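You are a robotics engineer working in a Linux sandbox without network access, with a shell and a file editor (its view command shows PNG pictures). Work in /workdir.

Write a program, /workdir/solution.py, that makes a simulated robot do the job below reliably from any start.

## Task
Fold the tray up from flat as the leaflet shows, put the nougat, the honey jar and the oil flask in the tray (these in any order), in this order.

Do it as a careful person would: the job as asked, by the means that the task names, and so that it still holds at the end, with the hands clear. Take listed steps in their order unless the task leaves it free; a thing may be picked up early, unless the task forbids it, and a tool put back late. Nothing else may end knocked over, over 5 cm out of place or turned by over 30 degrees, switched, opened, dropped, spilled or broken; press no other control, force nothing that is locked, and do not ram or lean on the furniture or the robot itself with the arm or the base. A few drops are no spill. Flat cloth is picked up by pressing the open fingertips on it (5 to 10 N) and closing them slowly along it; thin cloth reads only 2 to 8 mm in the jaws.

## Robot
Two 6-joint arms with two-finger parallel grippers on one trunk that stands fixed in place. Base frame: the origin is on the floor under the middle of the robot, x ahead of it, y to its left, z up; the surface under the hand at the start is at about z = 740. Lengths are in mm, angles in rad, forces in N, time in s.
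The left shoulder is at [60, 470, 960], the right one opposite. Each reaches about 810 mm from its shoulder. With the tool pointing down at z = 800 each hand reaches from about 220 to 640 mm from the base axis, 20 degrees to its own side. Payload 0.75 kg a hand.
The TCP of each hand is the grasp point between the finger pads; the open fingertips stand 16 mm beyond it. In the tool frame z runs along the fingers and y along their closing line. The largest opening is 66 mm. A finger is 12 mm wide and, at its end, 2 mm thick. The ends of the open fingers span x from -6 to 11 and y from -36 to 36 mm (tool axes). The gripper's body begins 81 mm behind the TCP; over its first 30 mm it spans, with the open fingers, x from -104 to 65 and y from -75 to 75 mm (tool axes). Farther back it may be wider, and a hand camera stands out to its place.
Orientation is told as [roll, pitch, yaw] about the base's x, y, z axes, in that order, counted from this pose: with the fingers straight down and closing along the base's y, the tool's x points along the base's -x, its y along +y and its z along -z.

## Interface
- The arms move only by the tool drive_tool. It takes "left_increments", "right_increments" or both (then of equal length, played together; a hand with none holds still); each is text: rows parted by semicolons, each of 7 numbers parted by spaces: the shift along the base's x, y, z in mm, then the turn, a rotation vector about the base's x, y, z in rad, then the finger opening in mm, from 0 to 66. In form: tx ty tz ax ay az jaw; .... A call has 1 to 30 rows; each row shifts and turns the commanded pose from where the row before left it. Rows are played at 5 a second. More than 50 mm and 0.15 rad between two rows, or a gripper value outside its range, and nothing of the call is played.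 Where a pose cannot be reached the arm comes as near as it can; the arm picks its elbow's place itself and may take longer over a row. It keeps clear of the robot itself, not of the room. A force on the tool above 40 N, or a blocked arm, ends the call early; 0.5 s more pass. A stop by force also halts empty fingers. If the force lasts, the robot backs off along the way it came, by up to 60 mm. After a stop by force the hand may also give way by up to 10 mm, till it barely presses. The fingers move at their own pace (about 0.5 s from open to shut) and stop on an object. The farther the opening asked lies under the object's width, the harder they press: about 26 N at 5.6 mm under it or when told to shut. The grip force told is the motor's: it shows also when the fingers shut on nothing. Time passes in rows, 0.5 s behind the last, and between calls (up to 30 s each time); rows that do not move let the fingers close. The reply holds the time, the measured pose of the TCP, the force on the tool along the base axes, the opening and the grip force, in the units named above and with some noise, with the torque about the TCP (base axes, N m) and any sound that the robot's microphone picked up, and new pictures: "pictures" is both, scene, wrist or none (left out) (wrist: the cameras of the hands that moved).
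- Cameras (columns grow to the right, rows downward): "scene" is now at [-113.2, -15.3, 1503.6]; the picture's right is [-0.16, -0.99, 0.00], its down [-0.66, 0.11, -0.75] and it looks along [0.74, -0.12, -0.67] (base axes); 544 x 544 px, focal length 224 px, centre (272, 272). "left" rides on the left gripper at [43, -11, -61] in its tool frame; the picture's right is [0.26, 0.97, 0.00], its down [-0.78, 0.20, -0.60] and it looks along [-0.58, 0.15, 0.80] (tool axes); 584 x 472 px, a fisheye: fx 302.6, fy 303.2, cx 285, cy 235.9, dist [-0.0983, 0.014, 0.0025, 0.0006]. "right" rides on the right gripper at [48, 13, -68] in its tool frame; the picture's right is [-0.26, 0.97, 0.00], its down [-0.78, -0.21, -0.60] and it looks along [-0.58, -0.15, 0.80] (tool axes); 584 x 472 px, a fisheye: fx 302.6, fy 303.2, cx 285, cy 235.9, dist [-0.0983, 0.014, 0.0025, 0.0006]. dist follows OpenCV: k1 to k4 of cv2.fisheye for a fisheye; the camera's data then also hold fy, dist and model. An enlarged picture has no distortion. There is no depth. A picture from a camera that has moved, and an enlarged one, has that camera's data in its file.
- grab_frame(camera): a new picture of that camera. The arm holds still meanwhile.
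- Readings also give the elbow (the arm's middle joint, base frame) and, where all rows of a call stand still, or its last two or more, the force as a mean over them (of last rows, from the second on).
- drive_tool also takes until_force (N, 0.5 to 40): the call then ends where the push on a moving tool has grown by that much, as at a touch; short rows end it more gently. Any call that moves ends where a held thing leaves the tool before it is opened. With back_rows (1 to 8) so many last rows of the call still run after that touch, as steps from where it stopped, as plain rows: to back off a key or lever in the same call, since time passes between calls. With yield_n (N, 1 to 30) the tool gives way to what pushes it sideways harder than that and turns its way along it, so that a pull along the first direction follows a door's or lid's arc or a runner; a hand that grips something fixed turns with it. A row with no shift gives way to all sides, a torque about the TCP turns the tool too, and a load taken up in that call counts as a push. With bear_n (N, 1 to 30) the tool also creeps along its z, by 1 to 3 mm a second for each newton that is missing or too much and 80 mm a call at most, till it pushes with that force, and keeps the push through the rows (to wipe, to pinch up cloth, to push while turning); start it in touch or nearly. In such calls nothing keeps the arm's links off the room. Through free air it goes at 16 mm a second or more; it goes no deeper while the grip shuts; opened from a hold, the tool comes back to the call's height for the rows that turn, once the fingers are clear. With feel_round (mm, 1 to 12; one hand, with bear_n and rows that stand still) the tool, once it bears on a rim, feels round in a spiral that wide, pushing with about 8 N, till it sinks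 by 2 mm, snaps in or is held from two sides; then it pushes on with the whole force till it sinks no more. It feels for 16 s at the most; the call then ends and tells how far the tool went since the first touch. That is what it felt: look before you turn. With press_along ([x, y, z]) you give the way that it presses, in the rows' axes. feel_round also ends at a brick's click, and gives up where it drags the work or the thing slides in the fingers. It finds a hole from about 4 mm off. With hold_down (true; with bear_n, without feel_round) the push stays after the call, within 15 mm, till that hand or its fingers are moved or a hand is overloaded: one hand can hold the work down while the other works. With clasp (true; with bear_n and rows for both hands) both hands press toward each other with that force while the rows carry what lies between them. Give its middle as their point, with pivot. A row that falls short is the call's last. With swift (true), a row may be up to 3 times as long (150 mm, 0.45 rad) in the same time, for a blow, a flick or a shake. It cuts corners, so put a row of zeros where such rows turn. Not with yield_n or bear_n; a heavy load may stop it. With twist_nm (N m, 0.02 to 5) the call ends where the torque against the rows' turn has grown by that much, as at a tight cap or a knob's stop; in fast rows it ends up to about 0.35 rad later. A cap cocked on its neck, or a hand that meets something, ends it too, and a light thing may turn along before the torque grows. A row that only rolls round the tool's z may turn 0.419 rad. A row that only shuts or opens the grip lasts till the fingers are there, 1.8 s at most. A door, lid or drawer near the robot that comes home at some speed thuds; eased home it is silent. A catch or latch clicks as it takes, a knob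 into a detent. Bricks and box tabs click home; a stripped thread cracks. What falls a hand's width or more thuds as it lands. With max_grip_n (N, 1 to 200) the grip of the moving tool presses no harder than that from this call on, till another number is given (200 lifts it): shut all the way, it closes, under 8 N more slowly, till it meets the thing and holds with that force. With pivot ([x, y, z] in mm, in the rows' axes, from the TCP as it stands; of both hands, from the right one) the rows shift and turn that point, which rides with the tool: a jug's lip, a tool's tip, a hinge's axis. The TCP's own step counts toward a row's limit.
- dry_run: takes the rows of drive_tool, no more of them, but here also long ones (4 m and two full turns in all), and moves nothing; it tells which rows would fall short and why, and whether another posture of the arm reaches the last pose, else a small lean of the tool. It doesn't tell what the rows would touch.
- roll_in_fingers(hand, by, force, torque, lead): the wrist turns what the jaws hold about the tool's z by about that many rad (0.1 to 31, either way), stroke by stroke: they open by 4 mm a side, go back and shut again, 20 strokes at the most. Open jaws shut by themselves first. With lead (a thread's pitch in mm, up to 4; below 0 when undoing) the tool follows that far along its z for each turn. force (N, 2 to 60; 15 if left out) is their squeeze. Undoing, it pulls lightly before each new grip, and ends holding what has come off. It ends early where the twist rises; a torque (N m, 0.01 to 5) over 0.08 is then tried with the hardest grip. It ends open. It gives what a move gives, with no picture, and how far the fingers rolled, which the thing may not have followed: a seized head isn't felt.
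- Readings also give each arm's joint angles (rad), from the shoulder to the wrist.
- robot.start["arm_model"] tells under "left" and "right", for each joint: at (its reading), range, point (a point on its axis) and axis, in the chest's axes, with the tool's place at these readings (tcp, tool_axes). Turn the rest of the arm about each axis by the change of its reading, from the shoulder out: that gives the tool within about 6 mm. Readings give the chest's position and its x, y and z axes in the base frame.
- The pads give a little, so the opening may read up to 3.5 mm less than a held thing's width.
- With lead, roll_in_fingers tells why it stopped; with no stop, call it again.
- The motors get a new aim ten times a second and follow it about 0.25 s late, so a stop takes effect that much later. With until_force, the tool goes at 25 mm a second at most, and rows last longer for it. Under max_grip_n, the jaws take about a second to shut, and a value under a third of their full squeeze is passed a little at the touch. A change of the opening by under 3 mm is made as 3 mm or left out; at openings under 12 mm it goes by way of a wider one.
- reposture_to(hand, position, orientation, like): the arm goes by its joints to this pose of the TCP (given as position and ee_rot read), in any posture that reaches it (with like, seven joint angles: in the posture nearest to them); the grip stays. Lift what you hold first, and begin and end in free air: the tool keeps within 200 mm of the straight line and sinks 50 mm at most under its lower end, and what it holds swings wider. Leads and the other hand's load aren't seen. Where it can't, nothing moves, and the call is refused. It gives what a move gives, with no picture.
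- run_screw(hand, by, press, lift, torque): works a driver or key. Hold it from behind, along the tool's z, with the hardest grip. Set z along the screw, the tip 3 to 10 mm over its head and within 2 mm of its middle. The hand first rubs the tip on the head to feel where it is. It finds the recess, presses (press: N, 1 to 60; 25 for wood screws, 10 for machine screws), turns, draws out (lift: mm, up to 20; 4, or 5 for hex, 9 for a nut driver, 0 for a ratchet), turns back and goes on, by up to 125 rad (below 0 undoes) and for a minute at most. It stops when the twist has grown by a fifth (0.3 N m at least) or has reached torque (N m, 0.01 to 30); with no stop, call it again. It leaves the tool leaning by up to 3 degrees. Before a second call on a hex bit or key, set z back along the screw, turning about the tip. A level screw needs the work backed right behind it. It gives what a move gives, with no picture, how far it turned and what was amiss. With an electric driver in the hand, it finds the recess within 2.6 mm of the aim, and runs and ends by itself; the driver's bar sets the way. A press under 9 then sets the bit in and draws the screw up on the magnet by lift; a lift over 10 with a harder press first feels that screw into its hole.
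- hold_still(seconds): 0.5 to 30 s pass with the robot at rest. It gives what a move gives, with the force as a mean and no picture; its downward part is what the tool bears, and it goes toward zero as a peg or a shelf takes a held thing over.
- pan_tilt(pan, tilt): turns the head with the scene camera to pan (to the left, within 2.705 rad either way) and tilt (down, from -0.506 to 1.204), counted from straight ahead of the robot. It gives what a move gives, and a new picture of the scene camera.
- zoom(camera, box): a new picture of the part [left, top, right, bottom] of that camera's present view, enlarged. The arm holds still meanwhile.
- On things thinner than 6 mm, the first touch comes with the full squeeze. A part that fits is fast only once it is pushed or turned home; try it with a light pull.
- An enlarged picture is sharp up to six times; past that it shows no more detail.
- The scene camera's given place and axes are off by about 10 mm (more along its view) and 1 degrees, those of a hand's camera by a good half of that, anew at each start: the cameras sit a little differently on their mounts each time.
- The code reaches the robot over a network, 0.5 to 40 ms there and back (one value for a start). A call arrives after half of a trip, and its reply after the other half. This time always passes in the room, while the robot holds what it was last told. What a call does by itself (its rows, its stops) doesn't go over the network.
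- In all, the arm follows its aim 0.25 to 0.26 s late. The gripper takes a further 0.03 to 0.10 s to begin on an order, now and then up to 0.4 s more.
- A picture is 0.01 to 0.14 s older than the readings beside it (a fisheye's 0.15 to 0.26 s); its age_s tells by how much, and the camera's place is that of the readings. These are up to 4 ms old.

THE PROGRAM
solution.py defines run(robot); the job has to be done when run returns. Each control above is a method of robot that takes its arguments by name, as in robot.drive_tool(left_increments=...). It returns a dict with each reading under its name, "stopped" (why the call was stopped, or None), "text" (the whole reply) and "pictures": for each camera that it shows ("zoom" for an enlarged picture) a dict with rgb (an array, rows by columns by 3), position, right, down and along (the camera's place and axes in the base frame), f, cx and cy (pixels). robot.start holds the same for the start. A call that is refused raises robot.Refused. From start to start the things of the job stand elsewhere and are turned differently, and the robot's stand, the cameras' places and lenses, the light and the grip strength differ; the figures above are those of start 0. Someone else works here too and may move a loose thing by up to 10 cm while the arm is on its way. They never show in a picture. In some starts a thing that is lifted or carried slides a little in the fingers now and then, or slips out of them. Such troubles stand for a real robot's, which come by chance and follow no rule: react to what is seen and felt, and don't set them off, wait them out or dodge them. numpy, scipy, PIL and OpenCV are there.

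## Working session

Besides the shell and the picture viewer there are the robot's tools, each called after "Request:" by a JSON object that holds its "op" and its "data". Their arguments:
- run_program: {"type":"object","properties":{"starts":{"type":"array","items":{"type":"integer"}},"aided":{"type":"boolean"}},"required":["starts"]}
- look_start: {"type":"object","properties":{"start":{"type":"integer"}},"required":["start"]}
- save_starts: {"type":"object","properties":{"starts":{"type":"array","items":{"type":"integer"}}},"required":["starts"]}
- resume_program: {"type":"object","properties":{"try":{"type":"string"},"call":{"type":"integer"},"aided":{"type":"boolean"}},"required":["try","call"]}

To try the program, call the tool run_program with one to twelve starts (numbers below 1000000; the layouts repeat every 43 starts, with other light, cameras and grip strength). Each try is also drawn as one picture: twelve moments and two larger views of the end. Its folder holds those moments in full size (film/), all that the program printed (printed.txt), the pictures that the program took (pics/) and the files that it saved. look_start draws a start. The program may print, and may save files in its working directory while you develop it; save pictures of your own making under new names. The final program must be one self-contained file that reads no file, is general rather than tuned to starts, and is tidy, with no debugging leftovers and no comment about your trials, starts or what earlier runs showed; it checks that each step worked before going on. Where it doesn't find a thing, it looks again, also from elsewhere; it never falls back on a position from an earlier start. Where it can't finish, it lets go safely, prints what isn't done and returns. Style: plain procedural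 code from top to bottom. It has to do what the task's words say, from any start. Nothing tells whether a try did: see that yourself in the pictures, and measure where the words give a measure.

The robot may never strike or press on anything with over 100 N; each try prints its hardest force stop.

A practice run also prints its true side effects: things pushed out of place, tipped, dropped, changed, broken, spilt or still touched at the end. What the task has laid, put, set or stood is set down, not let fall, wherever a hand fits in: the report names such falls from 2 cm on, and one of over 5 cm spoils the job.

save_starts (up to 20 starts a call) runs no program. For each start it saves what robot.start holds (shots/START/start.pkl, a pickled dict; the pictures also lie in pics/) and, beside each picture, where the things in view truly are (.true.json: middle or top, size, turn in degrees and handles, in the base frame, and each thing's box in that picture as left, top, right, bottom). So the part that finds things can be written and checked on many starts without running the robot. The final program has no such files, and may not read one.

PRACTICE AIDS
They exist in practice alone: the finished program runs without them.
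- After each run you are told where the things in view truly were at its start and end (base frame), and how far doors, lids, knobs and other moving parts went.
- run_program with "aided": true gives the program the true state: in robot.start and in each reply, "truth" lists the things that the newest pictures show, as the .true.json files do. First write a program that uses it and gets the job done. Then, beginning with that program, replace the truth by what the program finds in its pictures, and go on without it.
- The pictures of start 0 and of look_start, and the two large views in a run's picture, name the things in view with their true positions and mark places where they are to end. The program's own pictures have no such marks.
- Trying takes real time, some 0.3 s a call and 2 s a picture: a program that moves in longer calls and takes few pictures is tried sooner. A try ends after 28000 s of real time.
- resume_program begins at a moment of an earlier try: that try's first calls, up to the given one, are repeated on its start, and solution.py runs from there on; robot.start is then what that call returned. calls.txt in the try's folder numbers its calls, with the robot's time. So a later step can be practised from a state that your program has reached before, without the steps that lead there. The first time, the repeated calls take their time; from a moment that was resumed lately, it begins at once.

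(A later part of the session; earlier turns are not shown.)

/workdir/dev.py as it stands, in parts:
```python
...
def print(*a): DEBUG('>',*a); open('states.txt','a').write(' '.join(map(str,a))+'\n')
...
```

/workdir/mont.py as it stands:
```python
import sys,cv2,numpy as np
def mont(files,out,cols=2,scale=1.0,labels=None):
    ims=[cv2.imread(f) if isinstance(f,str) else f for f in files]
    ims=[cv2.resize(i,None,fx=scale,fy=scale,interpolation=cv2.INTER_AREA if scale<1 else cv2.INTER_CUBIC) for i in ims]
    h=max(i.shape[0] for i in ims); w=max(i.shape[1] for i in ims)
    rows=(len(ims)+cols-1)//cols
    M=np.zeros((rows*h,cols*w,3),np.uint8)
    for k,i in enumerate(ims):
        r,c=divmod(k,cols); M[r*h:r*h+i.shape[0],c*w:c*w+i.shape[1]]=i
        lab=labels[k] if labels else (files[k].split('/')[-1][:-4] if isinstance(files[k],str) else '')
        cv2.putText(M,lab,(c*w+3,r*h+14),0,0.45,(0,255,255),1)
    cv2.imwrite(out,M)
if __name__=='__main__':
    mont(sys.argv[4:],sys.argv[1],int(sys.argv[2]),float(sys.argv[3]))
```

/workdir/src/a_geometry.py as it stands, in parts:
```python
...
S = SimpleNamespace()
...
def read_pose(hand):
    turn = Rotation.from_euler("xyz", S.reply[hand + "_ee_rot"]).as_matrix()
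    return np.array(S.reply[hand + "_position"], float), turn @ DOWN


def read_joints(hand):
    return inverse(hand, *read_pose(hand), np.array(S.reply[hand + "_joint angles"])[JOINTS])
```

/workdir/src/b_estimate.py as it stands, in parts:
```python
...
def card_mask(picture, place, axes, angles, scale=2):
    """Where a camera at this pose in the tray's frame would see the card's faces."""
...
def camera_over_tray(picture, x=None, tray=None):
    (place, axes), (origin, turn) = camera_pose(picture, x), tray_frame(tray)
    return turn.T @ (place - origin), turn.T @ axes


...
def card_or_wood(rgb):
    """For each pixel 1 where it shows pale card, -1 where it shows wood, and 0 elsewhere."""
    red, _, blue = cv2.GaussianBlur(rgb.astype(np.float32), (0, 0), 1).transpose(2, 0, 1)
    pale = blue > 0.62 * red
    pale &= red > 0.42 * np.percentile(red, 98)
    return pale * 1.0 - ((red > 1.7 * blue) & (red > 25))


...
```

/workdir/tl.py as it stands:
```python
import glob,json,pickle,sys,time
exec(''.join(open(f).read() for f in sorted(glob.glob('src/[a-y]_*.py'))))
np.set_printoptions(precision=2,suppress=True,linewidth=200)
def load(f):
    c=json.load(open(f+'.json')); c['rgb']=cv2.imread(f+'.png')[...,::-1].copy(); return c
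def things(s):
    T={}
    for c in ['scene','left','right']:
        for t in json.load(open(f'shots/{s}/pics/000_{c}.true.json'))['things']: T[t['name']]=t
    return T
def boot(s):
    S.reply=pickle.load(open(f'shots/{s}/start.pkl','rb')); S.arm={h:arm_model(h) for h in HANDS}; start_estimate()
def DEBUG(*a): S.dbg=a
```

```bash
cd /workdir && cat src/f_walls.py src/g_ends.py
```

```text
# ---------------------------------------------------------------- the blank and its long walls

CORNERS = {LEFT: CORNER, RIGHT: CORNER}
ACROSS = np.array([0.0, 1.0, 0.0])
FIRM = 25
TILT_NUDGES = (0, -0.6, 0.6, -1.2, 1.2, 0)


def stand_back(*hands):
    travel_both({hand: [goal([200 * SIDE[hand], 0, 200], leaning([SIDE[hand], 0], 15, -40 * SIDE[hand]))]
                 for hand in hands}, TIPS)


def slide_blank():
    """Draw the flat blank under two fingertips to where both arms reach all its sides."""
    across = 0 if abs(S.x[TRAY][0] - BENCH[0]) < 65 else 93 * np.sign(S.x[TRAY][0] - BENCH[0])
    square = spin([0, 0, BENCH[2] - S.x[TRAY][2]])
    for height in (70, 12):
        travel_both({hand: [goal([145 * side, across, height], square @ leaning([side, 0], 15, -50 * side), 0)]
                     for hand, side in SIDE.items()}, CORNERS)
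    press(CORNERS, 14)
    for _ in range(4):
        start = S.x[TRAY].copy()
        shift, turn = np.r_[(BENCH - start)[:2], 0], BENCH[2] - start[2]
        if np.linalg.norm(shift) < 8 and abs(turn) < 0.035:
            break
        shares, ways = np.linspace(0, 1, int(max(np.linalg.norm(shift), abs(turn) * 170) / 8) + 3), {}
        for hand in HANDS:
            settle(hand)
            arm = aimed(hand, CORNER, TABLE)[0] - [*start[:2], 0]
            track = [[*start[:2], 0] + shift * share + spin([0, 0, turn * share]) @ arm for share in shares]
            ways[hand] = [goal(b, force=4.5 * unit(b - a) + [0, 0, -9]) for a, b in zip(track, track[1:])]
            ways[hand].append(goal(force=[0, 0, -9]))
        before = [where(hand, CORNER, TABLE)[0][:2] for hand in HANDS]
        drive(ways, CORNERS, 20, TABLE)
        after = [where(hand, CORNER, TABLE)[0][:2] for hand in HANDS]
        turn = np.arctan2(*(after[0] - after[1])[::-1]) - np.arctan2(*(before[0] - before[1])[::-1])
        middle = np.mean(after, 0) + spin([0, 0, turn])[:2, :2] @ (start[:2] - np.mean(before, 0))
        assume(TRAY, [*middle, start[2] + turn], [6, 6, 0.04])
        for hand in HANDS:
            look(hand)
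    for hand in HANDS:
        rise(hand, 70)
    tray_may_have_moved()


def astride(hand, out, tilt=0, lean=22):
    """Tool axes that close along an outward direction of the tray, with their top tilted that way."""
    square = leaning([SIDE[hand], 0], lean, -90 * SIDE[hand]) if out[1] else leaning([1, 0], 0)
    return spin(np.cross([0, 0, 1], out) * np.radians(tilt)) @ square


def hold_down(hand, u, v, axes, newtons=FIRM):
    travel(hand, [goal([u, v, max(75, aimed(hand)[0][2])], axes, 0), goal([u, v, 14])], CORNER)
    press({hand: CORNER}, newtons)


def grip_force(hand):
    return S.reply[hand + "_gripper_force"]


def inner_tip(hand, out):
    return fingertip(astride(hand, out), -out, width(hand))


def nip(hand, out, edge, tilt):
    """Bear on the card with the inner fingertip and, with that one at rest, close the outer one on the card's edge."""
    inner = inner_tip(hand, out)
    press({hand: inner}, FIRM)
    settle(hand)
    at = aimed(hand, inner)[0]
    gap = edge - out @ at - 1
    work(hand, [goal(at - out * (width(hand) - gap) / 2, jaw=gap - 1, rows=3), goal()], inner, max_grip_n=13)
    bear({hand: inner})
    work(hand, [goal(axes=astride(hand, out, 1), jaw=gap - 4.5, rows=3)], inner_tip(hand, out))
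    bear({hand: inner_tip(hand, out)})
    work(hand, [goal(jaw=gap - 8, rows=3), goal(axes=astride(hand, out, tilt), rows=3)], inner_tip(hand, out))
    bear({hand: inner_tip(hand, out)})
    return grip_force(hand) > 3


def rock(tilts, out, by):
    """Tilt the nipping hands inward about their inner fingertips, which bends the card up; tells if it stayed nipped."""
    for tilt in range(4, by + 1, 4):
        for hand in tilts:
            settle(hand)
            feel(hand)
        drive({hand: [goal(axes=astride(hand, out, first - tilt), jaw=46, force=[0, 0, -FIRM] - 2 * out, rows=2)]
               for hand, first in tilts.items()}, {hand: inner_tip(hand, out) for hand in tilts}, 6)
    wait(4)
    return min(grip_force(hand) for hand in tilts) > 3


def ease_off(*hands):
    """Stop pressing before the jaws open, or they would drag the card along."""
    for hand in hands:
        settle(hand)
    drive({hand: [goal(force=[0, 0, -2], rows=2)] for hand in hands}, TIPS, 6)
    for hand in hands:
        if felt(hand)[2] > 12:
            travel(hand, [goal(aimed(hand)[0] + [0, 0, (felt(hand)[2] - 5) / 3], rows=2)])
    drive({hand: [goal(jaw=width(hand) + 4, force=NO_FORCE, rows=2)] for hand in hands}, TIPS, 6)


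def let_go(*hands):
    ease_off(*hands)
    travel_both({hand: [goal(aimed(hand)[0] + [0, 0, 3], jaw=width(hand) + 25, rows=3)] for hand in hands}, TIPS)
    for hand in hands:
        rise(hand, 100)
    tray_may_have_moved(4)


def lean_on(hand, newtons):
    """Bear down on what the jaws hold."""
    settle(hand)
    S.order[hand].force, S.order[hand].trim = np.array([0.0, 0, -newtons]), np.array([0.0, 0, newtons])
    bear({hand: TIP})


def loosen_wall(side, nudge):
    """Bend a long wall up from flat, far enough for it to stay clear of the table.

    Each hand stands astride the wall, nips it between its edge and the base, and rocks it up. A nip on the flat edge
    lasts for a few degrees only, so the hands take turns until both have a finger well below the edge.
    """
    out, edge = np.array([0.0, side, 0]), HALF_WIDTH + WALL_HEIGHT
    axes = {LEFT: astride(LEFT, out, 3 + nudge), RIGHT: astride(RIGHT, out, 2 + nudge)}
    inner = {hand: fingertip(axes[hand], -out) for hand in HANDS}
    at = {hand: np.array([75 * SIDE[hand], 57 * side, 0]) for hand in HANDS}
    travel_both({hand: [goal(at[hand] + [0, 0, 90], axes[hand], OPEN), goal(at[hand] + [0, 0, 35])]
                 for hand in HANDS}, inner)
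    for hand in HANDS:
        look(hand)
    for hand in HANDS:
        arrive(hand, at[hand] + [0, 0, 9], axes[hand], inner[hand], 2)
    held = nip(LEFT, out, edge, -4) and nip(RIGHT, out, edge, 1)
    if held:
        ease_off(LEFT)
        work(RIGHT, [goal(axes=astride(RIGHT, out, -3), rows=2)], inner_tip(RIGHT, out))
        travel(LEFT, [goal(at[LEFT] + [0, 0, 8], jaw=OPEN, rows=2), goal(axes=astride(LEFT, out, 1.5 + nudge))], inner[LEFT])
        held = nip(LEFT, out, edge, 1) and rock({LEFT: 1, RIGHT: -3}, out, 24)
    let_go(LEFT, RIGHT)
    assume([crease(WALL[side])], 17, 5)
    state('loose %s' % held)
    return held


def behind_edge(angle, radius, depth=10):
    """Where a fingertip holds a flap at this angle, with depth of it below the edge: outward and up from the crease."""
    turn, slope = np.radians(angle), np.radians(max(angle, 85))
    edge = radius * np.array([np.cos(turn), np.sin(turn)]) + 1.5 * np.array([np.sin(turn), 1 - np.cos(turn)])
    return edge - depth * np.array([np.cos(slope), np.sin(slope)])


def raise_wall(side, top):
    """Hook a loosened long wall with the right hand's outer finger and bend it far past upright, so that it stays."""
    out = np.array([0.0, side, 0])
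    axes = astride(RIGHT, out, lean=28)
    outer = fingertip(axes, out, 52)

    def on_arc(angle, newtons, clear=0):
        reach, up = behind_edge(angle, WALL_HEIGHT, 10 if clear == 0 else 13)
        slope = np.radians(max(angle, 70))
        return goal(np.array([-30, side * (HALF_WIDTH + reach + clear), max(up, 5)]),
                    force=newtons * np.array([0, -side * np.sin(slope), np.cos(slope)]))

    travel(RIGHT, [goal([-75, 126 * side, 75], axes, 52)], outer)
    look(RIGHT)
    hold_down(LEFT, 20, -20 * side, astride(LEFT, out, lean=30))
    look(RIGHT)
    first = S.x[crease(WALL[side])]
    start = on_arc(first, 0, 8).at
    travel(RIGHT, [goal([*start[:2], 75]), goal(start + [0, 0, 8])], outer)
    arrive(RIGHT, start, axes, outer, 2)
    work(RIGHT, [on_arc(first, 3), on_arc(first + 3, 5)], outer)
    for angle in [a for a in (35, 50, 70, 90, 110, 122, 128, 134, 138, *range(140, 156, 2)) if first + 8 < a <= top] + [top]:
        drive({RIGHT: [on_arc(angle, 6)], LEFT: [goal(force=[0, 4 * side, -FIRM])]}, {RIGHT: outer, LEFT: CORNER}, 6)
        if np.linalg.norm(felt(RIGHT)) > 30 or S.stopped:
            break
        insist(RIGHT)
        feel(LEFT)
    wait(6); state('top',RIGHT,outer)
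    drive({RIGHT: [on_arc(back, 0) for back in np.linspace(angle, 65, 9)], LEFT: [goal(force=[0, 0, -FIRM])]},
          {RIGHT: outer, LEFT: CORNER}, 12)
    rise(RIGHT, 90)
    rise(LEFT, 90)
    state('back',RIGHT,outer)


def view_end(hand):
    travel(hand, [goal([205 * SIDE[hand], 0, 125], astride(hand, ACROSS, lean=15), OPEN)])
    tray_may_have_moved()
    for index in WALL.values():
        S.cov[crease(index), crease(index)] += 4 ** 2
    return photograph(hand)


def fold_wall(side, top):
    angle = 0
    for nudge in TILT_NUDGES:
        if angle > 9 or loosen_wall(side, nudge):
            raise_wall(side, top)
        angle = recognise(view_end(RIGHT), WALL[side], [80, 0, 14, 28, 42, 56], 6)[0]
        print('wall', round(angle))
        if angle > 66:
            return
    raise Trouble("a long wall does not stand up")


# ---------------------------------------------------------------- the ears and the ends

LEAD = np.array([-2.65, 0.0, 16.0])


def hold_base(hand, u, lean):
    """Hold the tray by its base, from above its walls."""
    axes = leaning([SIDE[hand], 0], lean)
    travel(hand, [goal([u, 0, 100], axes, 0)], CORNER)
    hold_down(hand, u, 0, axes)


def crack_ear(hand, side):
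    """Draw an ear in with the outer fingertip, low down, where the pull does not tip the wall over."""
    end, axes = SIDE[hand], astride(hand, side * ACROSS, 12, 25)

    def stop(u, outer, gap, height=22):
        return goal(np.array([u * end, side * (outer - gap / 2), height + (gap - 40) / 10]), axes, gap - 1)

    travel(hand, [stop(160, 112, 60, 90), stop(155, 102, 60, 45)], LEAD)
    arrive(hand, stop(152, 92, 60).at, axes, LEAD, 3)
    work(hand, [stop(152, 62, 52), stop(149, 44, 44), stop(138, 29, 36), stop(122, 25, 30), stop(112, 25, 30)], LEAD)
    wait(2); state(f'cracked',hand,LEAD)
    travel(hand, [stop(140, 25, 30), stop(180, 25, 30, 30)], LEAD, 10)


def iron_ear(hand, side):
    """Sweep an ear round with the inner finger, while the outer one backs the wall, till it springs back to square."""
    end, axes = SIDE[hand], astride(hand, side * ACROSS, lean=25)

    def stop(u, inner, gap, newtons=0):
        return goal(np.array([u * end, side * (inner + gap / 2), 32]), axes, gap - 1, np.array([-newtons * end, 0, 0]))

    travel(hand, [stop(180, 44, 52)], LEAD, 12)
    work(hand, [stop(150, 40, 52), stop(135, 35, 52, 2)], LEAD, max_grip_n=20)
    for u, inner, gap in ((122, 34, 52), (110, 34, 48), (98, 36, 44), (86, 38, 36), (79, 41, 27), (79, 41, 27)):
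        work(hand, [stop(u, inner, gap, 2)], LEAD)
        insist(hand)
    wait(5); state(f'ironed g{grip_force(hand)}',hand,LEAD)
    travel(hand, [stop(87, 39, 29), stop(98, 38, 31), stop(125, 38, 34)], LEAD, 8)
    rise(hand, 100)


def fold_ears(hand):
    """Fold both ears at this hand's end of the tray, while the other hand holds the base."""
    stand_back(hand)
    hold_base(OTHER[hand], -10 * SIDE[hand], 25)
    learn_from(view_end(hand))
    for side in (-1, 1):
        index = EAR[SIDE[hand], side]
        for _ in range(3):
            if S.x[crease(index)] < 35:
                crack_ear(hand, side)
            iron_ear(hand, side)
            assume([crease(index)], 86, 5)
            picture = view_end(hand)
            learn_from(picture)
            if recognise(picture, index, [86, 0, 15, 30, 45, 62], 5)[0] > 76:
                break
        else:
            raise Trouble("an ear does not fold in")
        state('ear')
    rise(OTHER[hand], 100)


def on_flap(end, outer, top, inner, radius):
    """A point behind an end's inner wall, this far from its crease, with the end's three creases at these angles."""
    angles = np.zeros(12)
    angles[END[end]:END[end] + 3] = outer, top, inner
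    return folded(panel_frames(angles), [END[end] + 2], np.array([[(178.1 + radius) * end, 0, 0]]))[0]


def loosen_flap(hand, tilt):
    """Nip an end's flat flap by its edge and bend the inner wall up a little, so that a fingertip gets under it."""
    end = SIDE[hand]
    out = np.array([end, 0.0, 0])
    axes = astride(hand, out, tilt)
    inner = fingertip(axes, -out)
    travel(hand, [goal([166.5 * end, 5, 100], axes, OPEN), goal([166.5 * end, 5, 40])], inner)
    look(hand)
    arrive(hand, [166.5 * end, 5, 9], axes, inner, 2)
    held = nip(hand, out, 229, -4) and rock({hand: -4}, out, 20)
    let_go(hand)
    assume(crease(END[end]) + np.arange(3), [0.5, 1, 6], [1, 2, 3])
    state('loose')
    return held


def lift_flap(hand):
    """Work a slanting fingertip under an end's loosened flap and curl it up, so that it stays standing."""
    end, axes = SIDE[hand], leaning([SIDE[hand], 0], 45)
    tip = TIP + [0, np.sign(axes[0, 1]) * end * 18, 0]
    travel(hand, [goal([240 * end, 0, 110], axes, 35), goal([240 * end, 0, 35])], tip)
    look(hand)
    arrive(hand, [237 * end, 0, 6], axes, tip, 2)
    work(hand, [goal([232 * end, 0, 2.5], rows=2), goal([216 * end, 0, 2.5], force=[-2 * end, 0, 0], rows=4)], tip)
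    work(hand, [goal([213 * end, 0, 12], force=[-3 * end, 0, 1], rows=3), goal([209 * end, 0, 25], rows=3)], tip)
    work(hand, [goal(on_flap(end, outer, 11, 11, 36), force=NO_FORCE) for outer in np.linspace(13, 88, 16)], tip)
    wait(4)
    travel(hand, [goal(on_flap(end, 88 * s, 11 * s, 11 * s, 36 + 30 * (1 - s))) for s in np.linspace(1, 0.35, 8)], tip, 12)
    travel(hand, [goal([240 * end, 0, 130])], tip)


def hold_wall(hand):
    """Hold the tray down by its far wall, pinched just short of upright, so that the end rolls in past it."""
    other = OTHER[hand]
    axes, at = astride(hand, -ACROSS, 1.2, 25), np.array([40 * SIDE[hand], -HALF_WIDTH - 0.5, 28])
    travel(hand, [goal(at + [25 * SIDE[hand], 0, 70], axes, OPEN)])
    hold_base(other, 45 * SIDE[other], 20)
    look(hand)
    arrive(hand, at, axes, TIP, 2)
    work(hand, [goal(jaw=30, rows=3), goal(jaw=0, rows=3), goal(rows=4)], max_grip_n=25)
    assume([crease(WALL[-1])], 88, 2)
    lean_on(hand, 22)
    rise(other, 100)
    state('held',hand)


def backing(hand, gap, tilt, height, u=120.5, force=NO_FORCE):
    """The goal that puts the outer fingertip behind an end's outer wall, with the jaws this far apart."""
    out = np.array([SIDE[hand], 0.0, 0])
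    axes = astride(hand, out, tilt)
    at = u * out + [0, 0, height] - np.sign(axes[:, 1] @ out) * axes[:, 1] * gap / 2
    return goal(at, axes, gap - 1, np.array(force, float), 3)


def curl_flap(hand):
    """Push the standing flap over with the inner finger, close to the wall top, so that this takes a full set."""
    end = SIDE[hand]
    out = np.array([end, 0.0, 0])
    axes = astride(hand, out, 20)
    inner = TIP - np.sign(axes[:, 1] @ out) * np.array([0, 28.5, 0])
    travel(hand, [goal([225 * end, 0, 130], axes, 54), goal([205 * end, 0, 75])], inner)
    for pose in ((70, 7, 8, 18), (90, 12, 10, 15), (91, 38, 12, 13), (91, 62, 15, 11), (91, 80, 15, 10)):
        arrive(hand, on_flap(end, *pose), axes, inner, 2.5)
    travel(hand, [goal(on_flap(end, 91, 102, 15, 10), force=[0, 0, -4], rows=4), goal(rows=2)], inner)
    state(f'iron',hand,inner,(110*end,0,50),40)


def raise_curl(hand):
    """Raise an end that has sprung open again with the outer finger, and lay the inner one on its inner wall."""
    travel(hand, [backing(hand, 55, 35, 110, 170), backing(hand, 55, 35, 42, 170)])
    for step in (backing(hand, 55, 35, 42), backing(hand, 36, 25, 44)):
        travel(hand, [step], step=8)
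        arrive(hand, step.at, step.axes, TIP, 2)
    state(f'raised',hand,TIP,(110*SIDE[hand],0,50),40)


def roll_end(hand):
    """Stroke the inner wall down with the inner finger, while the outer one backs the outer wall."""
    for gap, tilt, height, u in ((30, 16, 38, 123), (30, 10, 33, 120.5), (29, 4, 27, 120.5), (27, -3, 22, 120.5)):
        travel(hand, [backing(hand, gap, tilt, height, u), goal()], step=6, max_grip_n=200)
    state(f'rolled',hand,TIP,(110*SIDE[hand],0,50),40)


def catch_tabs(hand):
    """Pinch the two walls together and rock the pinch, which draws the tabs over the base and into their slots.

    The grip is let off by degrees, so that the tabs have time to drop. Gives the pinch's joint angles.
    """
    end, clicks = SIDE[hand], S.clicks
    out = np.array([end, 0.0, 0])
    work(hand, [goal(jaw=0, rows=6)])
    for back in (6, 9, 12, 14):
        for tilt in (back, -8):
            step = backing(hand, width(hand) + 1, tilt, 19)
            work(hand, [goal(step.at, step.axes, rows=4), goal(rows=2)])
        state(f'tilt {back} g{grip_force(hand):.0f}',hand,TIP,(110*end,0,50),40)
        if S.clicks > clicks:
            break
    settle(hand)
    work(hand, [goal(axes=astride(hand, out, -3), force=NO_FORCE, rows=3)])
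    pinch = read_joints(hand)
    for newtons in (8, 4, 2):
        work(hand, [goal(aimed(hand)[0] - [0, 0, 0.5], rows=8)], max_grip_n=newtons)
    state(f'eased g{grip_force(hand):.0f}',hand,TIP,(110*end,0,50),40)
    work(hand, [goal(jaw=14, rows=4)], max_grip_n=200)
    let_go(hand)
    return pinch


def seat_tabs(hand, pinch):
    """Press the wall top down, above where it was pinched, which drives the tabs into their slots."""
    at, axes = np.r_[pose_at(hand, pinch)[0][:2] - [SIDE[hand], 0], 65], astride(hand, ACROSS, lean=5)
    travel(hand, [goal(at + [0, 0, 35], axes, 60)])
    arrive(hand, at, axes, TIP, 1.2)
    press({hand: TIP}, 28, 57)
    wait(1)
    state('seated',hand,TIP,(110*SIDE[hand],0,50),40)
    rise(hand, 100)


FLAT, STANDING, CURLED, CLOSED = (0.5, 1, 6), (48, 2, 9), (52, 43, 62), (89.5, 83, 96)


def end_shape(hand, *shapes):
    """Which of these shapes an end is seen to have; the first is the likely one."""
    travel(hand, [goal([175 * SIDE[hand], 60, 150], leaning([SIDE[hand], 0], 8), OPEN)])
    known = S.x.copy(), S.cov.copy()
    seen = recognise(photograph(hand), END[SIDE[hand]], shapes, 5)
    shape = min(shapes, key=lambda shape: np.linalg.norm(seen - shape))
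    if shape == CLOSED:
        S.x, S.cov = known
        assume(crease(END[SIDE[hand]]) + np.arange(3), CLOSED, 0.5)
    state(f'shape {seen.round()} :')
    return shape


def stand_flap(hand):
    for nudge in TILT_NUDGES * 2:
        if loosen_flap(hand, 2.7 + nudge):
            lift_flap(hand)
            if end_shape(hand, STANDING, FLAT) == STANDING:
                return True
    return False


def lock_flap(hand):
    for curl in [curl_flap] + [raise_curl] * 3:
        clicks = S.clicks
        curl(hand)
        roll_end(hand)
        pinch = catch_tabs(hand)
        for presses in range(4):
            if end_shape(hand, CLOSED, STANDING, CURLED) != CLOSED:
                break
            if presses == 3 or presses and S.clicks >= clicks + 2:
                return True
            seat_tabs(hand, pinch)
    return False


def close_end(hand):
    """Raise an end wall, roll it over the ears and lock its tabs, while the other hand holds the tray."""
    stand_back(hand)
    hold_wall(OTHER[hand])
    closed = stand_flap(hand) and lock_flap(hand)
    let_go(OTHER[hand])
    if not closed:
        raise Trouble("an end wall does not close")
    assume([crease(EAR[SIDE[hand], side]) for side in WALL], 89.5, 0.5)
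    assume([crease(index) for index in WALL.values()], 89, 1)
```

```bash
cd /workdir && cat src/h_carry.py; cat lg.sh; cat tmp/slot.py; ls runs/070_start5 runs/070_start5/pics | head -60; nproc
```

```text
# ---------------------------------------------------------------- carrying the three things

GRIPPER = np.array([(x, y, -97) for x in np.linspace(-104, 60, 7) for y in np.linspace(-75, 75, 6)] + [(70, 0, -70)]
                   + [(x * (5 + back / 5), y * (36 + back * 0.46), -back)
                      for x in (1, -1) for y in (1, -1) for back in range(0, 81, 16)])
AIR = 185


def gap_to_others(item, points):
    """How far the nearest of these points stays from the other two things."""
    return min(np.maximum(np.linalg.norm(points[:, :2] - other.at, axis=1) - other.radius,
                          points[:, 2] - other.height).min() for other in ITEMS if other is not item)


def crowding(item, at, axes):
    """A cost for how near the open gripper comes to anything else, with its fingertips at this pose."""
    points = at + GRIPPER @ axes.T
    gaps = [gap_to_others(item, points), (on_map(S.room, points) + 0.3 * points[:, 2]).min(),
            np.maximum(points[:, 0] - 185, points[:, 2] - 100).min()]
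    if S.x[crease(WALL[1])] > 45:
        from_walls = abs((abs(in_tray(points)) - [114, HALF_WIDTH]).max(1))
        gaps.append(np.maximum(from_walls, points[:, 2] - 55).min())
    return np.maximum(0, 20 - np.array(gaps)).sum() / 4


def heading(hand, at):
    x, y = at[:2] - S.arm[hand].points[1][:2]
    return np.degrees(np.arctan2(y, x))


def grips(item, leans):
    """The ways to take an item, as hand, yaw and lean, the best first."""
    ways, at = [], np.r_[item.at, item.hold]
    yaws = [(yaw, 0) for yaw in range(-120, 121, 15)]
    if item is NOUGAT:
        yaws = [(item.turn + half + askew, abs(askew) / 5) for half in (-180, 0) for askew in (0, -10, 10, -20, 20)]
    for hand in HANDS:
        for yaw, cost in yaws:
            ways += [(cost + abs(lean - 8) / 10 + abs(yaw - heading(hand, at)) / 90 - SIDE[hand] * at[1] / 100
                      + crowding(item, at, pointing(yaw, lean)), hand, yaw, lean) for lean in leans if abs(yaw) < 150]
    return [way[1:] for way in sorted(ways)]


def in_the_way(item, at, spare=0):
    """Whether an item at this place is where the blank is yet to slide, or where the hands work while they fold."""
    gaps = [(abs(in_tray(at, tray)) - [232, 120]).max() for tray in np.linspace(S.x[TRAY], BENCH, 8)]
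    return min(gaps) < item.margin + spare or (abs(in_tray(at, BENCH)) - spare < [440, item.berth]).all()


def parking_places(item, hand, lean):
    """Free places beside the bench, as cost, place and yaw."""
    for x in range(340, 601, 20):
        for y in (465, 490, 515, 540):
            at = np.array([x, y * SIDE[hand], item.hold], float)
            if on_map(S.room, at)[0] > item.radius + 35 and not in_the_way(item, at, 20):
                gap = gap_to_others(item, at[None] * [1, 1, 0]) - item.radius
                cost = np.linalg.norm(at[:2] - item.at) / 200 + abs(y - 490) / 50 + max(0, 90 - gap) / 10
                yield cost + crowding(item, at, pointing(0, lean)), at, 0


def tray_places(item, hand, lean):
    """Free places in the tray, as cost, place and yaw; the fingers close across the tray."""
    (origin, turn), yaw = tray_frame(), np.degrees(S.x[TRAY][2]) - 90 - 90 * SIDE[hand]
    for u in np.arange(-72, 73, 9):
        for v in (0, -12, 12):
            at = origin * [1, 1, 0] + turn @ [u, v, item.hold + CARD]
            gap = gap_to_others(item, at[None] * [1, 1, 0]) - item.radius
            if abs(u) + item.radius < 100 and gap > 3:
                yield abs(u - item.slot) / 20 + abs(v) / 6 + max(0, 10 - gap) + crowding(item, at, pointing(yaw, lean)), at, yaw


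def plan_move(item, places):
    """The best way to take an item that lets the same hand set it down on one of these places."""
    def in_reach(hand, at, yaw, lean):
        return all(reaches(hand, np.r_[at[:2], z], pointing(yaw, lean), TIP, TABLE) for z in (item.hold, AIR))

    for hand, yaw, lean in grips(item, (15, 25) if places is tray_places else range(-10, 51, 10)):
        if in_reach(hand, item.at, yaw, lean):
            for _, place, last_yaw in sorted(places(item, hand, lean), key=lambda way: way[0])[:25]:
                if in_reach(hand, place, last_yaw, lean):
                    return SimpleNamespace(hand=hand, yaw=yaw, lean=lean, place=place, last_yaw=last_yaw)
    return None


def swing(hand, at, yaw, lean, step):
    """Move a hand level to a place, turning it by way of straight ahead and never through its wrist's stop."""
    start, axes = aimed(hand, frame=TABLE)
    first = np.degrees(np.arctan2(-axes[0, 1], axes[1, 1]))
    middle = goal((start + at) / 2, pointing((first + yaw) / 2, lean))
    return travel(hand, [middle, goal(at, pointing(yaw, lean))], TIP, step, TABLE)


def approach(item, places):
    """Bring a hand over an item until its camera shows it right under the fingers; gives the plan for moving it."""
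    hand = None
    for _ in range(4):
        plan, planned, turn = plan_move(item, places), item.at, item.turn
        if not plan or hand == OTHER[plan.hand]:
            return None
        hand = plan.hand
        swing(hand, np.r_[item.at, AIR], plan.yaw, plan.lean, 30)
        for _ in range(3):
            hover = np.r_[item.at, item.height + 22]
            arrive(hand, hover, pointing(plan.yaw, plan.lean), TIP, 3, TABLE)
            seen = spot(photograph(hand), item, np.linalg.norm(MAP - item.at, axis=2) < 150)
            if not seen or np.linalg.norm(item.at - planned) > 25 or abs((item.turn - turn + 90) % 180 - 90) > 8:
                break
            if np.linalg.norm(item.at - hover[:2]) < 5:
                return plan
        rise(hand, AIR, frame=TABLE)
        if not seen:
            break
    return None


def holds(hand, item):
    return item.width - 8 < width(hand) < item.width + 14 and grip_force(hand) > 1


def take(item, plan):
    hand, axes = plan.hand, pointing(plan.yaw, plan.lean)
    arrive(hand, np.r_[item.at, item.height + 8], axes, TIP, 1.5, TABLE)
    travel(hand, [goal(np.r_[item.at, item.hold])], TIP, 6, TABLE)
    if felt(hand)[2] > 10 or where(hand, frame=TABLE)[0][2] > item.hold + 12:
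        return False
    arrive(hand, np.r_[item.at, item.hold], axes, TIP, 2, TABLE)
    work(hand, [goal(jaw=item.width + 9, rows=2), goal(jaw=0, rows=8)], max_grip_n=item.grip)
    for _ in range(8):
        before = width(hand)
        wait()
        if before - width(hand) < 0.4:
            break
    settle(hand, free=True)
    state('took g%.1f' % grip_force(hand), hand)
    return holds(hand, item)


def headroom(item, at):
    """How high a carried item has to pass over a place."""
    tops = [other.height for other in ITEMS if other is not item and np.linalg.norm(at - other.at) < other.radius + 85]
    if S.x[crease(WALL[1])] > 45 and (abs(in_tray(at)) < [200, 150]).all():
        tops.append(WALL_HEIGHT + CARD)
    return 22 + max(tops + [CARD])


def stand_down(hand, place, axes):
    """Lower what a hand holds till it is felt to stand, and take the push off it."""
    travel(hand, [goal(place + [0, 0, 14])], TIP, 8, TABLE)
    for above in range(8, -9, -2):
        if felt(hand)[2] > 7:
            break
        travel(hand, [goal(place + [0, 0, above], axes)], TIP, 4, TABLE)
    if felt(hand)[2] > 12:
        travel(hand, [goal(aimed(hand, frame=TABLE)[0] + [0, 0, (felt(hand)[2] - 10) / 3])], TIP, 4, TABLE)


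def carry(item, plan):
    """Take a held item to its place, no higher than the way there asks, and stand it down."""
    hand, start = plan.hand, where(plan.hand, frame=TABLE)[0]
    track, yaws = np.linspace(start[:2], plan.place[:2], 30), np.linspace(plan.yaw, plan.last_yaw, 30)
    heights = start[2] + np.maximum.accumulate([headroom(item, at) for at in track])
    first = 0
    for last in sorted({max(0, np.argmax(heights > heights[0]) - 1), 29} - {0}):
        for index, within in ((first, 6), (last, 2 if last == 29 else 12)):
            at = np.r_[track[index], heights[last]]
            if holds(hand, item):
                swing(hand, at, yaws[index], plan.lean, 16 if index == last else 10)
            if holds(hand, item):
                arrive(hand, at, pointing(yaws[index], plan.lean), TIP, within, TABLE)
        first = last
    if holds(hand, item):
        stand_down(hand, plan.place + [0, 0, start[2] - item.hold], pointing(plan.last_yaw, plan.lean))
    state('set %s' % holds(hand, item), hand)


def move_item(item, places):
    """Move an item to one of these places; the next survey shows whether it got there."""
    plan = approach(item, places)
    DEBUG('plan', item.name, plan)
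    if plan:
        if take(item, plan):
            S.carrying = True
            carry(item, plan)
            S.carrying = False
        travel(plan.hand, [goal(jaw=item.width + 16, rows=4)], max_grip_n=200)
        rise(plan.hand, AIR, frame=TABLE)


def clear_bench():
    for _ in range(9):
        survey()
        crowd = [item for item in ITEMS if in_the_way(item, item.at)]
        if not crowd:
            return
        for item in crowd[::-1]:
            if plan_move(item, parking_places):
                move_item(item, parking_places)
                break
    raise Trouble("the %s is in the way of folding" % crowd[0].name)


def bring_to_bench():
    for _ in range(3):
        slide_blank()
        calibrate(LOW_LOOKS[:1])
        clear_bench()
        if (abs(S.x[TRAY] - BENCH) < [18, 18, 0.07]).all():
            return
    raise Trouble("the flat tray does not slide to where it can be folded")


def is_packed(item):
    return (abs(in_tray(item.at)) < [98, 54]).all()


def fill_tray():
    for _ in range(12):
        survey()
        item = next((item for item in ITEMS if not is_packed(item)), None)
        if item is None:
            return
        move_item(item, tray_places if plan_move(item, tray_places) else parking_places)
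    raise Trouble("the %s is not in the tray" % item.name)
f=$(find runs/$1* -name log.txt|head -1); awk -v a=$2 -v b=$3 '$1>=a && $1<=b' $f
exec(open('tl.py').read())
d=pickle.load(open('runs/061_start3/slid.pkl','rb')); d.pop('n'); d.pop('D'); d.pop('items'); vars(S).update(d)
calls=[]
f=open('runs/061_start3/calls.pkl','rb')
while True:
    try: calls.append(pickle.load(f))
    except EOFError: break
g=[(n,a['camera'],calls[n-2][3]) for n,k,a,o in calls if k=='grab_frame' and 160<n<184]
print([(n,c) for n,c,o in g])
fs=sorted(glob.glob('runs/061_start3/pics/*_left.json'))
from mont import mont
ims=[]
for n,c,o in g:
    if c!='left': continue
    S.reply=o; q=read_joints('left'); P=read_pose('left'); cam=P[0]+P[1]@S.mount['left'][0]
    f=min(fs,key=lambda f:np.linalg.norm(np.array(json.load(open(f))['position'])-cam))
    p=load(f[:-5]); p['camera']='left'; p['joints']=q
    learn_from(p)
    pl,ax=camera_over_tray(p); print(n,f,pl)
    row=[]
    for u0 in (100,218):
        U,V=np.meshgrid(np.arange(u0,u0+25,0.1),np.arange(10,60,0.1))
        im=sample(p['rgb'],project(p,np.dstack([U,V,0*U+3]),pl,ax))[...,::-1].copy()
        for k in range(0,25,5): cv2.line(im,(k*10,0),(k*10,12),(0,0,255),1)
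        for k in range(0,50,10): cv2.line(im,(0,k*10),(12,k*10),(0,0,255),1)
        row.append(im)
    ims.append(np.hstack(row))
mont(ims,'tmp/m.png',3,0.8,[str(i) for i in range(len(ims))])
runs/070_start5:
cal.pkl
calls.pkl
calls.txt
film
film.png
log.txt
parked.pkl
pics
printed.txt
slid.pkl
solution.py
states.txt

runs/070_start5/pics:
000_left.json
000_left.png
000_right.json
000_right.png
000_scene.json
000_scene.png
002_zoom.json
002_zoom.png
006_left.json
006_left.png
011_right.json
011_right.png
017_left.json
017_left.png
019_right.json
019_right.png
023_left.json
023_left.png
025_right.json
025_right.png
028_left.json
028_left.png
031_right.json
031_right.png
034_zoom.json
034_zoom.png
035_zoom.json
035_zoom.png
036_zoom.json
036_zoom.png
042_right.json
042_right.png
051_zoom.json
051_zoom.png
068_zoom.json
068_zoom.png
073_zoom.json
073_zoom.png
074_zoom.json
074_zoom.png
075_zoom.json
075_zoom.png
082_left.json
082_left.png
094_zoom.json
2
```

```bash
cd /workdir && sh lg.sh 070_start5 255 300; ls runs/070_start5/pics | grep png | tail -50 | tr '\n' ' '; cat tl.py; cat mont.py
```

```text
255 raise_wall r n3 aim -30 116 8 err 0.5 -0.7 -0.7 rot -0.1 -0.1 0.3 F -0 -5 2 0 0 0| -3 7 -2 jaw 52 53.8 2 
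256 raise_wall r n3 aim -30 110 21 err 0.4 2.1 -5.0 rot 0.1 0.2 0.4 F 0 -6 2 0 0 0| -1 7 -5 jaw 52 53.8 3 
256 raise_wall l n1 aim 21 -22 3 err 0.5 -0.1 0.3 rot -0.4 0.1 -0.0 F 0 4 -25 0 0 6| -0 -5 22 jaw 0 0.0 1 
257 raise_wall r n4 aim -30 101 31 err 0.4 1.6 -2.0 rot 0.1 0.2 -0.0 F 0 -6 2 0 0 0| -0 7 -8 jaw 52 53.8 3 
257 raise_wall l n1 aim 21 -22 3 err 0.4 -0.2 0.4 rot -0.5 0.1 -0.4 F 0 4 -25 0 0 3| 0 -2 27 jaw 0 0.0 0 
258 raise_wall r n4 aim -30 85 41 err 0.5 -4.6 2.7 rot -0.2 -0.4 -0.4 F -0 -6 2 0 0 0| 1 6 -6 jaw 52 53.5 2 
258 raise_wall l n1 aim 21 -22 3 err 0.5 -0.1 0.3 rot -0.7 0.1 -0.5 F 0 4 -25 0 0 5| 0 -4 24 jaw 0 0.0 1 
259 raise_wall r n3 aim -30 68 45 err 0.2 -0.1 2.5 rot -0.0 -0.4 -0.1 F -0 -6 0 0 0 0| -3 8 -0 jaw 52 53.5 2 
259 raise_wall l n1 aim 21 -22 3 err 0.5 -0.1 0.3 rot -0.6 0.1 -0.6 F 0 4 -25 0 0 5| -1 -4 23 jaw 0 0.0 0 
260 raise_wall r n3 aim -30 53 43 err 0.4 -1.0 2.5 rot -0.0 0.1 -0.4 F 0 -6 -2 0 0 0| -5 8 3 jaw 52 53.5 3 
260 raise_wall l n1 aim 21 -22 3 err 0.5 -0.2 0.2 rot -0.6 0.1 -0.6 F 0 4 -25 0 0 3| -0 -5 26 jaw 0 0.0 0 
261 raise_wall r n2 aim -30 45 39 err -0.3 0.3 0.8 rot 0.3 -0.4 -0.2 F -0 -5 -3 0 0 0| -3 7 6 jaw 52 53.3 2 
261 raise_wall l n1 aim 21 -22 3 err 0.5 -0.2 0.3 rot -0.6 0.1 -0.5 F 0 4 -25 0 0 4| -1 -5 27 jaw 0 0.0 0 
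262 raise_wall r n1 aim -30 41 36 err -0.3 0.2 -0.3 rot 0.0 0.2 -0.2 F 0 -5 -4 0 0 0| -3 6 7 jaw 52 53.1 1 
262 raise_wall l n1 aim 21 -22 3 err 0.4 -0.0 0.3 rot -0.5 0.1 -0.4 F 0 4 -25 0 0 6| 1 -0 21 jaw 0 0.0 0 
263 raise_wall r n1 aim -30 38 34 err -0.6 -0.6 -0.9 rot -0.0 -0.1 0.1 F 0 -4 -4 0 0 0| -3 7 6 jaw 52 53.1 1 
263 raise_wall l n1 aim 21 -22 3 err 0.5 -0.1 0.3 rot -0.5 -0.0 -0.3 F 0 4 -25 0 0 3| -0 -3 27 jaw 0 0.0 0 
264 raise_wall r n1 aim -30 35 32 err -0.4 0.4 -0.0 rot 0.0 0.2 0.5 F 0 -4 -4 0 0 0| -6 8 8 jaw 52 53.3 2 
264 raise_wall l n1 aim 21 -22 3 err 0.5 -0.1 0.3 rot -0.6 -0.0 -0.5 F 0 4 -25 0 0 5| 2 -1 24 jaw 0 0.0 0 
265 raise_wall r n1 aim -30 34 30 err -0.4 0.6 0.7 rot 0.0 0.1 0.1 F 0 -4 -5 0 0 0| -7 9 10 jaw 52 53.8 2 
265 raise_wall l n1 aim 21 -22 3 err 0.7 -0.1 -0.0 rot -0.7 0.1 -0.6 F 0 4 -25 0 0 4| 0 -3 25 jaw 0 0.0 0 
266 raise_wall r n1 aim -30 33 29 err -0.1 0.7 1.7 rot -0.2 -0.1 0.4 F -0 -4 -5 0 0 0| -11 12 13 jaw 52 54.2 3 
266 raise_wall l n1 aim 21 -22 3 err 0.7 -0.2 0.0 rot -0.7 0.1 -0.6 F 0 4 -25 0 0 4| 1 -3 24 jaw 0 0.0 0 
267 raise_wall r n1 aim -30 32 28 err 1.1 0.1 2.3 rot -0.4 -0.4 0.3 F -0 -4 -5 0 0 0| -14 12 18 jaw 52 54.2 4 
267 raise_wall l n1 aim 21 -22 3 err 0.9 -0.2 -0.1 rot -0.6 0.2 -0.6 F 0 4 -25 0 0 3| -0 -5 23 jaw 0 0.0 0 
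268 raise_wall r n1 aim -30 32 27 err 2.3 -0.2 3.1 rot -0.3 -0.6 0.2 F -0 -3 -5 0 0 0| -12 13 19 jaw 52 54.4 4 
268 raise_wall l n1 aim 21 -22 3 err 0.9 -0.1 0.0 rot -0.4 0.2 -0.4 F 0 4 -25 0 0 2| 2 -1 23 jaw 0 0.0 0 
269 raise_wall r n1 aim -30 31 26 err 3.1 -0.2 4.3 rot -0.3 -0.3 0.1 F -0 -3 -5 0 0 0| -3 7 21 jaw 52 54.0 4 
269 raise_wall l n1 aim 21 -22 3 err 0.8 -0.2 -0.1 rot -0.4 0.1 -0.3 F 0 4 -25 0 0 0| -0 -3 28 jaw 0 0.0 0 
270 raise_wall r n2 aim -30 30 24 err 4.4 0.1 5.1 rot -0.5 -0.7 -0.1 F 0 -3 -5 0 0 0| -1 6 24 jaw 52 54.0 3 
270 raise_wall l n1 aim 21 -22 3 err 0.9 -0.3 -0.2 rot -0.5 -0.0 -0.3 F 0 4 -25 0 0 3| -3 -4 27 jaw 0 0.0 0 
271 raise_wall r n2 aim -30 29 23 err 5.3 1.0 5.9 rot -0.2 -0.3 0.1 F 0 -3 -5 0 0 0| 1 4 27 jaw 52 53.8 3 
271 raise_wall l n1 aim 21 -22 3 err 0.8 -0.3 -0.2 rot -0.6 -0.1 -0.4 F 0 4 -25 0 0 5| 1 -2 27 jaw 0 0.0 0 
272 raise_wall r n2 aim -30 28 22 err 6.0 1.0 6.8 rot -0.6 -0.7 0.5 F -0 -3 -5 0 0 0| 4 4 31 jaw 52 53.8 3 
272 raise_wall l n1 aim 21 -22 3 err 0.8 -0.3 -0.2 rot -1.0 -0.2 -0.9 F 0 4 -25 0 0 7| -3 -6 25 jaw 0 0.0 0 
274 > top #274 t307 tip [-24  29  28] F [ 4  4 34] w 53.5 N=144 LN=-23 RN=-23 | tray 385 6 91 
275 raise_wall r n9 aim -30 89 39 err 1.2 -1.6 -3.5 rot 0.4 0.1 0.2 F 0 0 0 | 5 -5 -4 jaw 52 52.7 0 
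275 raise_wall l n1 aim 21 -22 3 err 0.3 -0.1 -0.1 rot -0.6 -0.1 -0.4 F 0 0 -25 0 0 6| 0 0 24 jaw 0 0.0 0 
276 rise r n5 aim -24 62 90 err 1.7 -0.8 -4.1 rot 0.2 0.0 0.2 F 0 0 0 | -1 0 -4 jaw 52 52.7 0 
277 rise l n7 aim 16 -21 90 err -0.0 -0.5 -5.3 rot 0.2 -0.1 -0.0 F 0 0 0 | -1 -1 -4 jaw 0 0.0 0 
278 > back #278 t313 tip [-27  87  83] F [-1  1 -3] w 52.7 N=86 LN=-10 RN=-10 | tray 384 7 91 
279 view_end r n8 aim -205 0 125 err 3.2 -1.9 7.2 rot -0.1 -1.1 0.1 F 0 0 0 | 4 -6 -1 jaw 66 65.7 0 
281 recognise 0 [   0. 2078. 2276. 2152. 1815. 1262.]
281 learn right 142 [0.3 0.4 0.1] [-0.  -0.1  0. ] [ 0. -0.  0.  0.  0. -0. -0. -0. -0.  0.  0.  0.]
281 > wall 14
282 raise_wall r n7 aim -75 126 75 err -0.6 -1.3 4.1 rot -0.6 0.3 -0.1 F 0 0 0 | 0 -1 3 jaw 52 51.9 0 
284 learn right 55 [ 0.  -0.3 -0. ] [-0.   0.  -0.1] [-0.  0. -0.  0. -0. -0.  0.  0.  0. -0. -0. -0.]
285 hold_down l n4 aim 20 -20 14 err -0.6 -1.4 7.9 rot -0.8 0.5 0.1 F 0 0 0 | 2 1 2 jaw 0 0.0 0 
286 hold_down l n6 aim 19 -21 2 err -2.2 -1.2 0.9 rot -0.3 0.3 0.0 F 0 0 -8 0 0 0| 4 1 16 jaw 0 0.0 0 
287 hold_down l n1 aim 17 -23 3 err 0.1 0.0 0.2 rot -0.2 0.1 0.0 F 0 0 -25 0 0 10| -3 -4 22 jaw 0 0.0 0 
288 hold_down l n1 aim 17 -23 3 err 0.0 0.0 0.3 rot -0.3 0.2 0.1 F 0 0 -25 0 0 8| -0 1 25 jaw 0 0.0 0 
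290 learn right 45 [ 0.   0.2 -0.1] [ 0.1 -0.   0. ] [-0.  0.  0. -0.  0.  0. -0. -0. -0.  0.  0.  0.]
291 raise_wall r n5 aim -30 125 13 err -2.0 4.1 -0.5 rot 0.0 0.3 0.5 F 0 0 0 | -2 2 4 jaw 52 51.7 0 
292 raise_wall r n1 aim -30 125 5 err -0.2 3.6 -1.4 rot 0.2 0.1 -0.1 F 0 0 0 | -4 4 4 jaw 52 51.7 0 
293 raise_wall r n1 aim -30 125 5 err -0.1 3.1 -1.8 rot 0.2 0.1 -0.2 F 0 0 0 | -5 6 2 jaw 52 51.4 0 
294 raise_wall r n1 aim -30 125 5 err -0.4 0.7 -0.8 rot 0.1 0.2 0.2 F 0 0 0 | -2 5 -2 jaw 52 51.4 0 
295 raise_wall r n3 aim -30 117 6 err 1.6 0.4 1.7 rot 0.4 -0.2 -0.1 F -0 -5 2 0 0 0| -4 9 0 jaw 52 50.4 0 
296 raise_wall r n3 aim -30 110 21 err 2.3 2.1 -3.3 rot 0.4 -0.0 0.1 F -0 -6 2 0 0 0| 1 7 -4 jaw 52 50.4 0 
296 raise_wall l n1 aim 17 -22 3 err 0.5 -0.1 0.3 rot -0.4 0.1 -0.0 F -0 4 -25 0 0 8| 1 -3 24 jaw 0 0.0 0 
297 raise_wall r n3 aim -30 101 31 err -4.4 -15.8 5.0 rot -0.9 -0.7 -1.4 F -0 -6 2 0 0 0| 0 3 -3 jaw 52 51.2 0 
297 raise_wall l n1 aim 17 -22 3 err 0.5 -0.1 0.4 rot -0.4 0.1 -0.2 F -0 4 -25 0 0 8| 0 -3 25 jaw 0 0.0 0 
298 raise_wall r n2 aim -30 85 41 err -3.1 -8.1 0.3 rot -0.3 0.1 -1.0 F -0 -6 2 0 0 0| -1 -0 -4 jaw 52 51.9 0 
298 raise_wall l n1 aim 17 -22 3 err 0.5 -0.1 0.4 rot -0.4 0.1 -0.2 F -0 4 -25 0 0 8| -1 -5 25 jaw 0 0.0 0 
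299 raise_wall r n2 aim -30 68 45 err -1.5 -0.0 -0.9 rot -0.0 0.0 0.1 F -0 -6 0 0 0 0| -4 5 2 jaw 52 52.1 0 
299 raise_wall l n1 aim 17 -22 3 err 0.5 -0.0 0.4 rot -0.4 -0.1 -0.1 F -0 4 -25 0 0 7| 1 -1 24 jaw 0 0.0 0 
300 raise_wall r n3 aim -30 53 43 err 0.7 4.4 -2.7 rot -0.1 0.5 0.6 F -0 -6 -2 0 0 0| -6 7 2 jaw 52 52.3 0 
300 raise_wall l n1 aim 17 -22 3 err 0.5 -0.0 0.5 rot -0.4 -0.1 -0.3 F -0 4 -25 0 0 7| -3 -6 24 jaw 0 0.0 0 
180_right.png 183_left.png 185_right.png 191_left.png 193_right.png 195_zoom.png 196_zoom.png 197_zoom.png 198_zoom.png 202_left.png 204_right.png 207_left.png 209_right.png 213_left.png 215_right.png 218_left.png 220_right.png 224_left.png 226_right.png 278_zoom.png 281_right.png 287_right.png 311_zoom.png 315_zoom.png 318_right.png 321_right.png 328_right.png 353_zoom.png 357_zoom.png 361_right.png 364_right.png 370_right.png 395_zoom.png 400_zoom.png 403_right.png 406_right.png 414_right.png 441_zoom.png 446_zoom.png 449_right.png 452_right.png 458_right.png 483_zoom.png 487_zoom.png 491_right.png 494_right.png 503_right.png 530_zoom.png 534_zoom.png 537_right.png import glob,json,pickle,sys,time
exec(''.join(open(f).read() for f in sorted(glob.glob('src/[a-y]_*.py'))))
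np.set_printoptions(precision=2,suppress=True,linewidth=200)
def load(f):
    c=json.load(open(f+'.json')); c['rgb']=cv2.imread(f+'.png')[...,::-1].copy(); return c
def things(s):
    T={}
    for c in ['scene','left','right']:
        for t in json.load(open(f'shots/{s}/pics/000_{c}.true.json'))['things']: T[t['name']]=t
    return T
def boot(s):
    S.reply=pickle.load(open(f'shots/{s}/start.pkl','rb')); S.arm={h:arm_model(h) for h in HANDS}; start_estimate()
def DEBUG(*a): S.dbg=a
import sys,cv2,numpy as np
def mont(files,out,cols=2,scale=1.0,labels=None):
    ims=[cv2.imread(f) if isinstance(f,str) else f for f in files]
    ims=[cv2.resize(i,None,fx=scale,fy=scale,interpolation=cv2.INTER_AREA if scale<1 else cv2.INTER_CUBIC) for i in ims]
    h=max(i.shape[0] for i in ims); w=max(i.shape[1] for i in ims)
    rows=(len(ims)+cols-1)//cols
    M=np.zeros((rows*h,cols*w,3),np.uint8)
    for k,i in enumerate(ims):
        r,c=divmod(k,cols); M[r*h:r*h+i.shape[0],c*w:c*w+i.shape[1]]=i
        lab=labels[k] if labels else (files[k].split('/')[-1][:-4] if isinstance(files[k],str) else '')
        cv2.putText(M,lab,(c*w+3,r*h+14),0,0.45,(0,255,255),1)
    cv2.imwrite(out,M)
if __name__=='__main__':
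    mont(sys.argv[4:],sys.argv[1],int(sys.argv[2]),float(sys.argv[3]))
```

```bash
cd /workdir && cat >> tl.py <<'EOF'
def load_calls(run):
    calls=[]; f=open(run+'/calls.pkl','rb')
    while True:
        try: calls.append(pickle.load(f))
        except EOFError: break
    return {c[0]:c for c in calls}
def checkpoint(run,name):
    d=pickle.load(open(f'{run}/{name}.pkl','rb')); d.pop('n'); d.pop('D'); d.pop('items'); vars(S).update(d)
def picture_of(run,calls,n):
    c=calls[n][2]['camera']; S.reply=calls[n-1][3]; q=read_joints(c); P=read_pose(c); cam=P[0]+P[1]@S.mount[c][0]
    fs=sorted(glob.glob(f'{run}/pics/*_{c}.json'))
    f=min(fs,key=lambda f:np.linalg.norm(np.array(json.load(open(f))['position'])-cam))
    p=load(f[:-5]); p['camera']=c; p['joints']=q; p['file']=f; return p
EOF
cat > tmp/w5.py <<'EOF'
exec(open('tl.py').read())
from mont import mont
run='runs/070_start5'; checkpoint(run,'slid'); calls=load_calls(run)
p=picture_of(run,calls,281); print(p['file'])
pl,ax=camera_over_tray(p); signs=card_or_wood(p['rgb'])
im=p['rgb'][...,::-1].copy()
for a,col in ((86,(0,255,0)),(14,(0,0,255))):
    ang=np.zeros(12); ang[0]=a
    m=card_mask(p,pl,ax,ang,1); cs,_=cv2.findContours(m,cv2.RETR_LIST,cv2.CHAIN_APPROX_NONE); cv2.drawContours(im,cs,-1,col,1)
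mont([im,np.dstack([(signs*127+128).astype(np.uint8)]*3)],'tmp/m.png',2,1.2,['a','b'])
EOF
python3 tmp/w5.py
```

```text
runs/070_start5/pics/318_right.json
```

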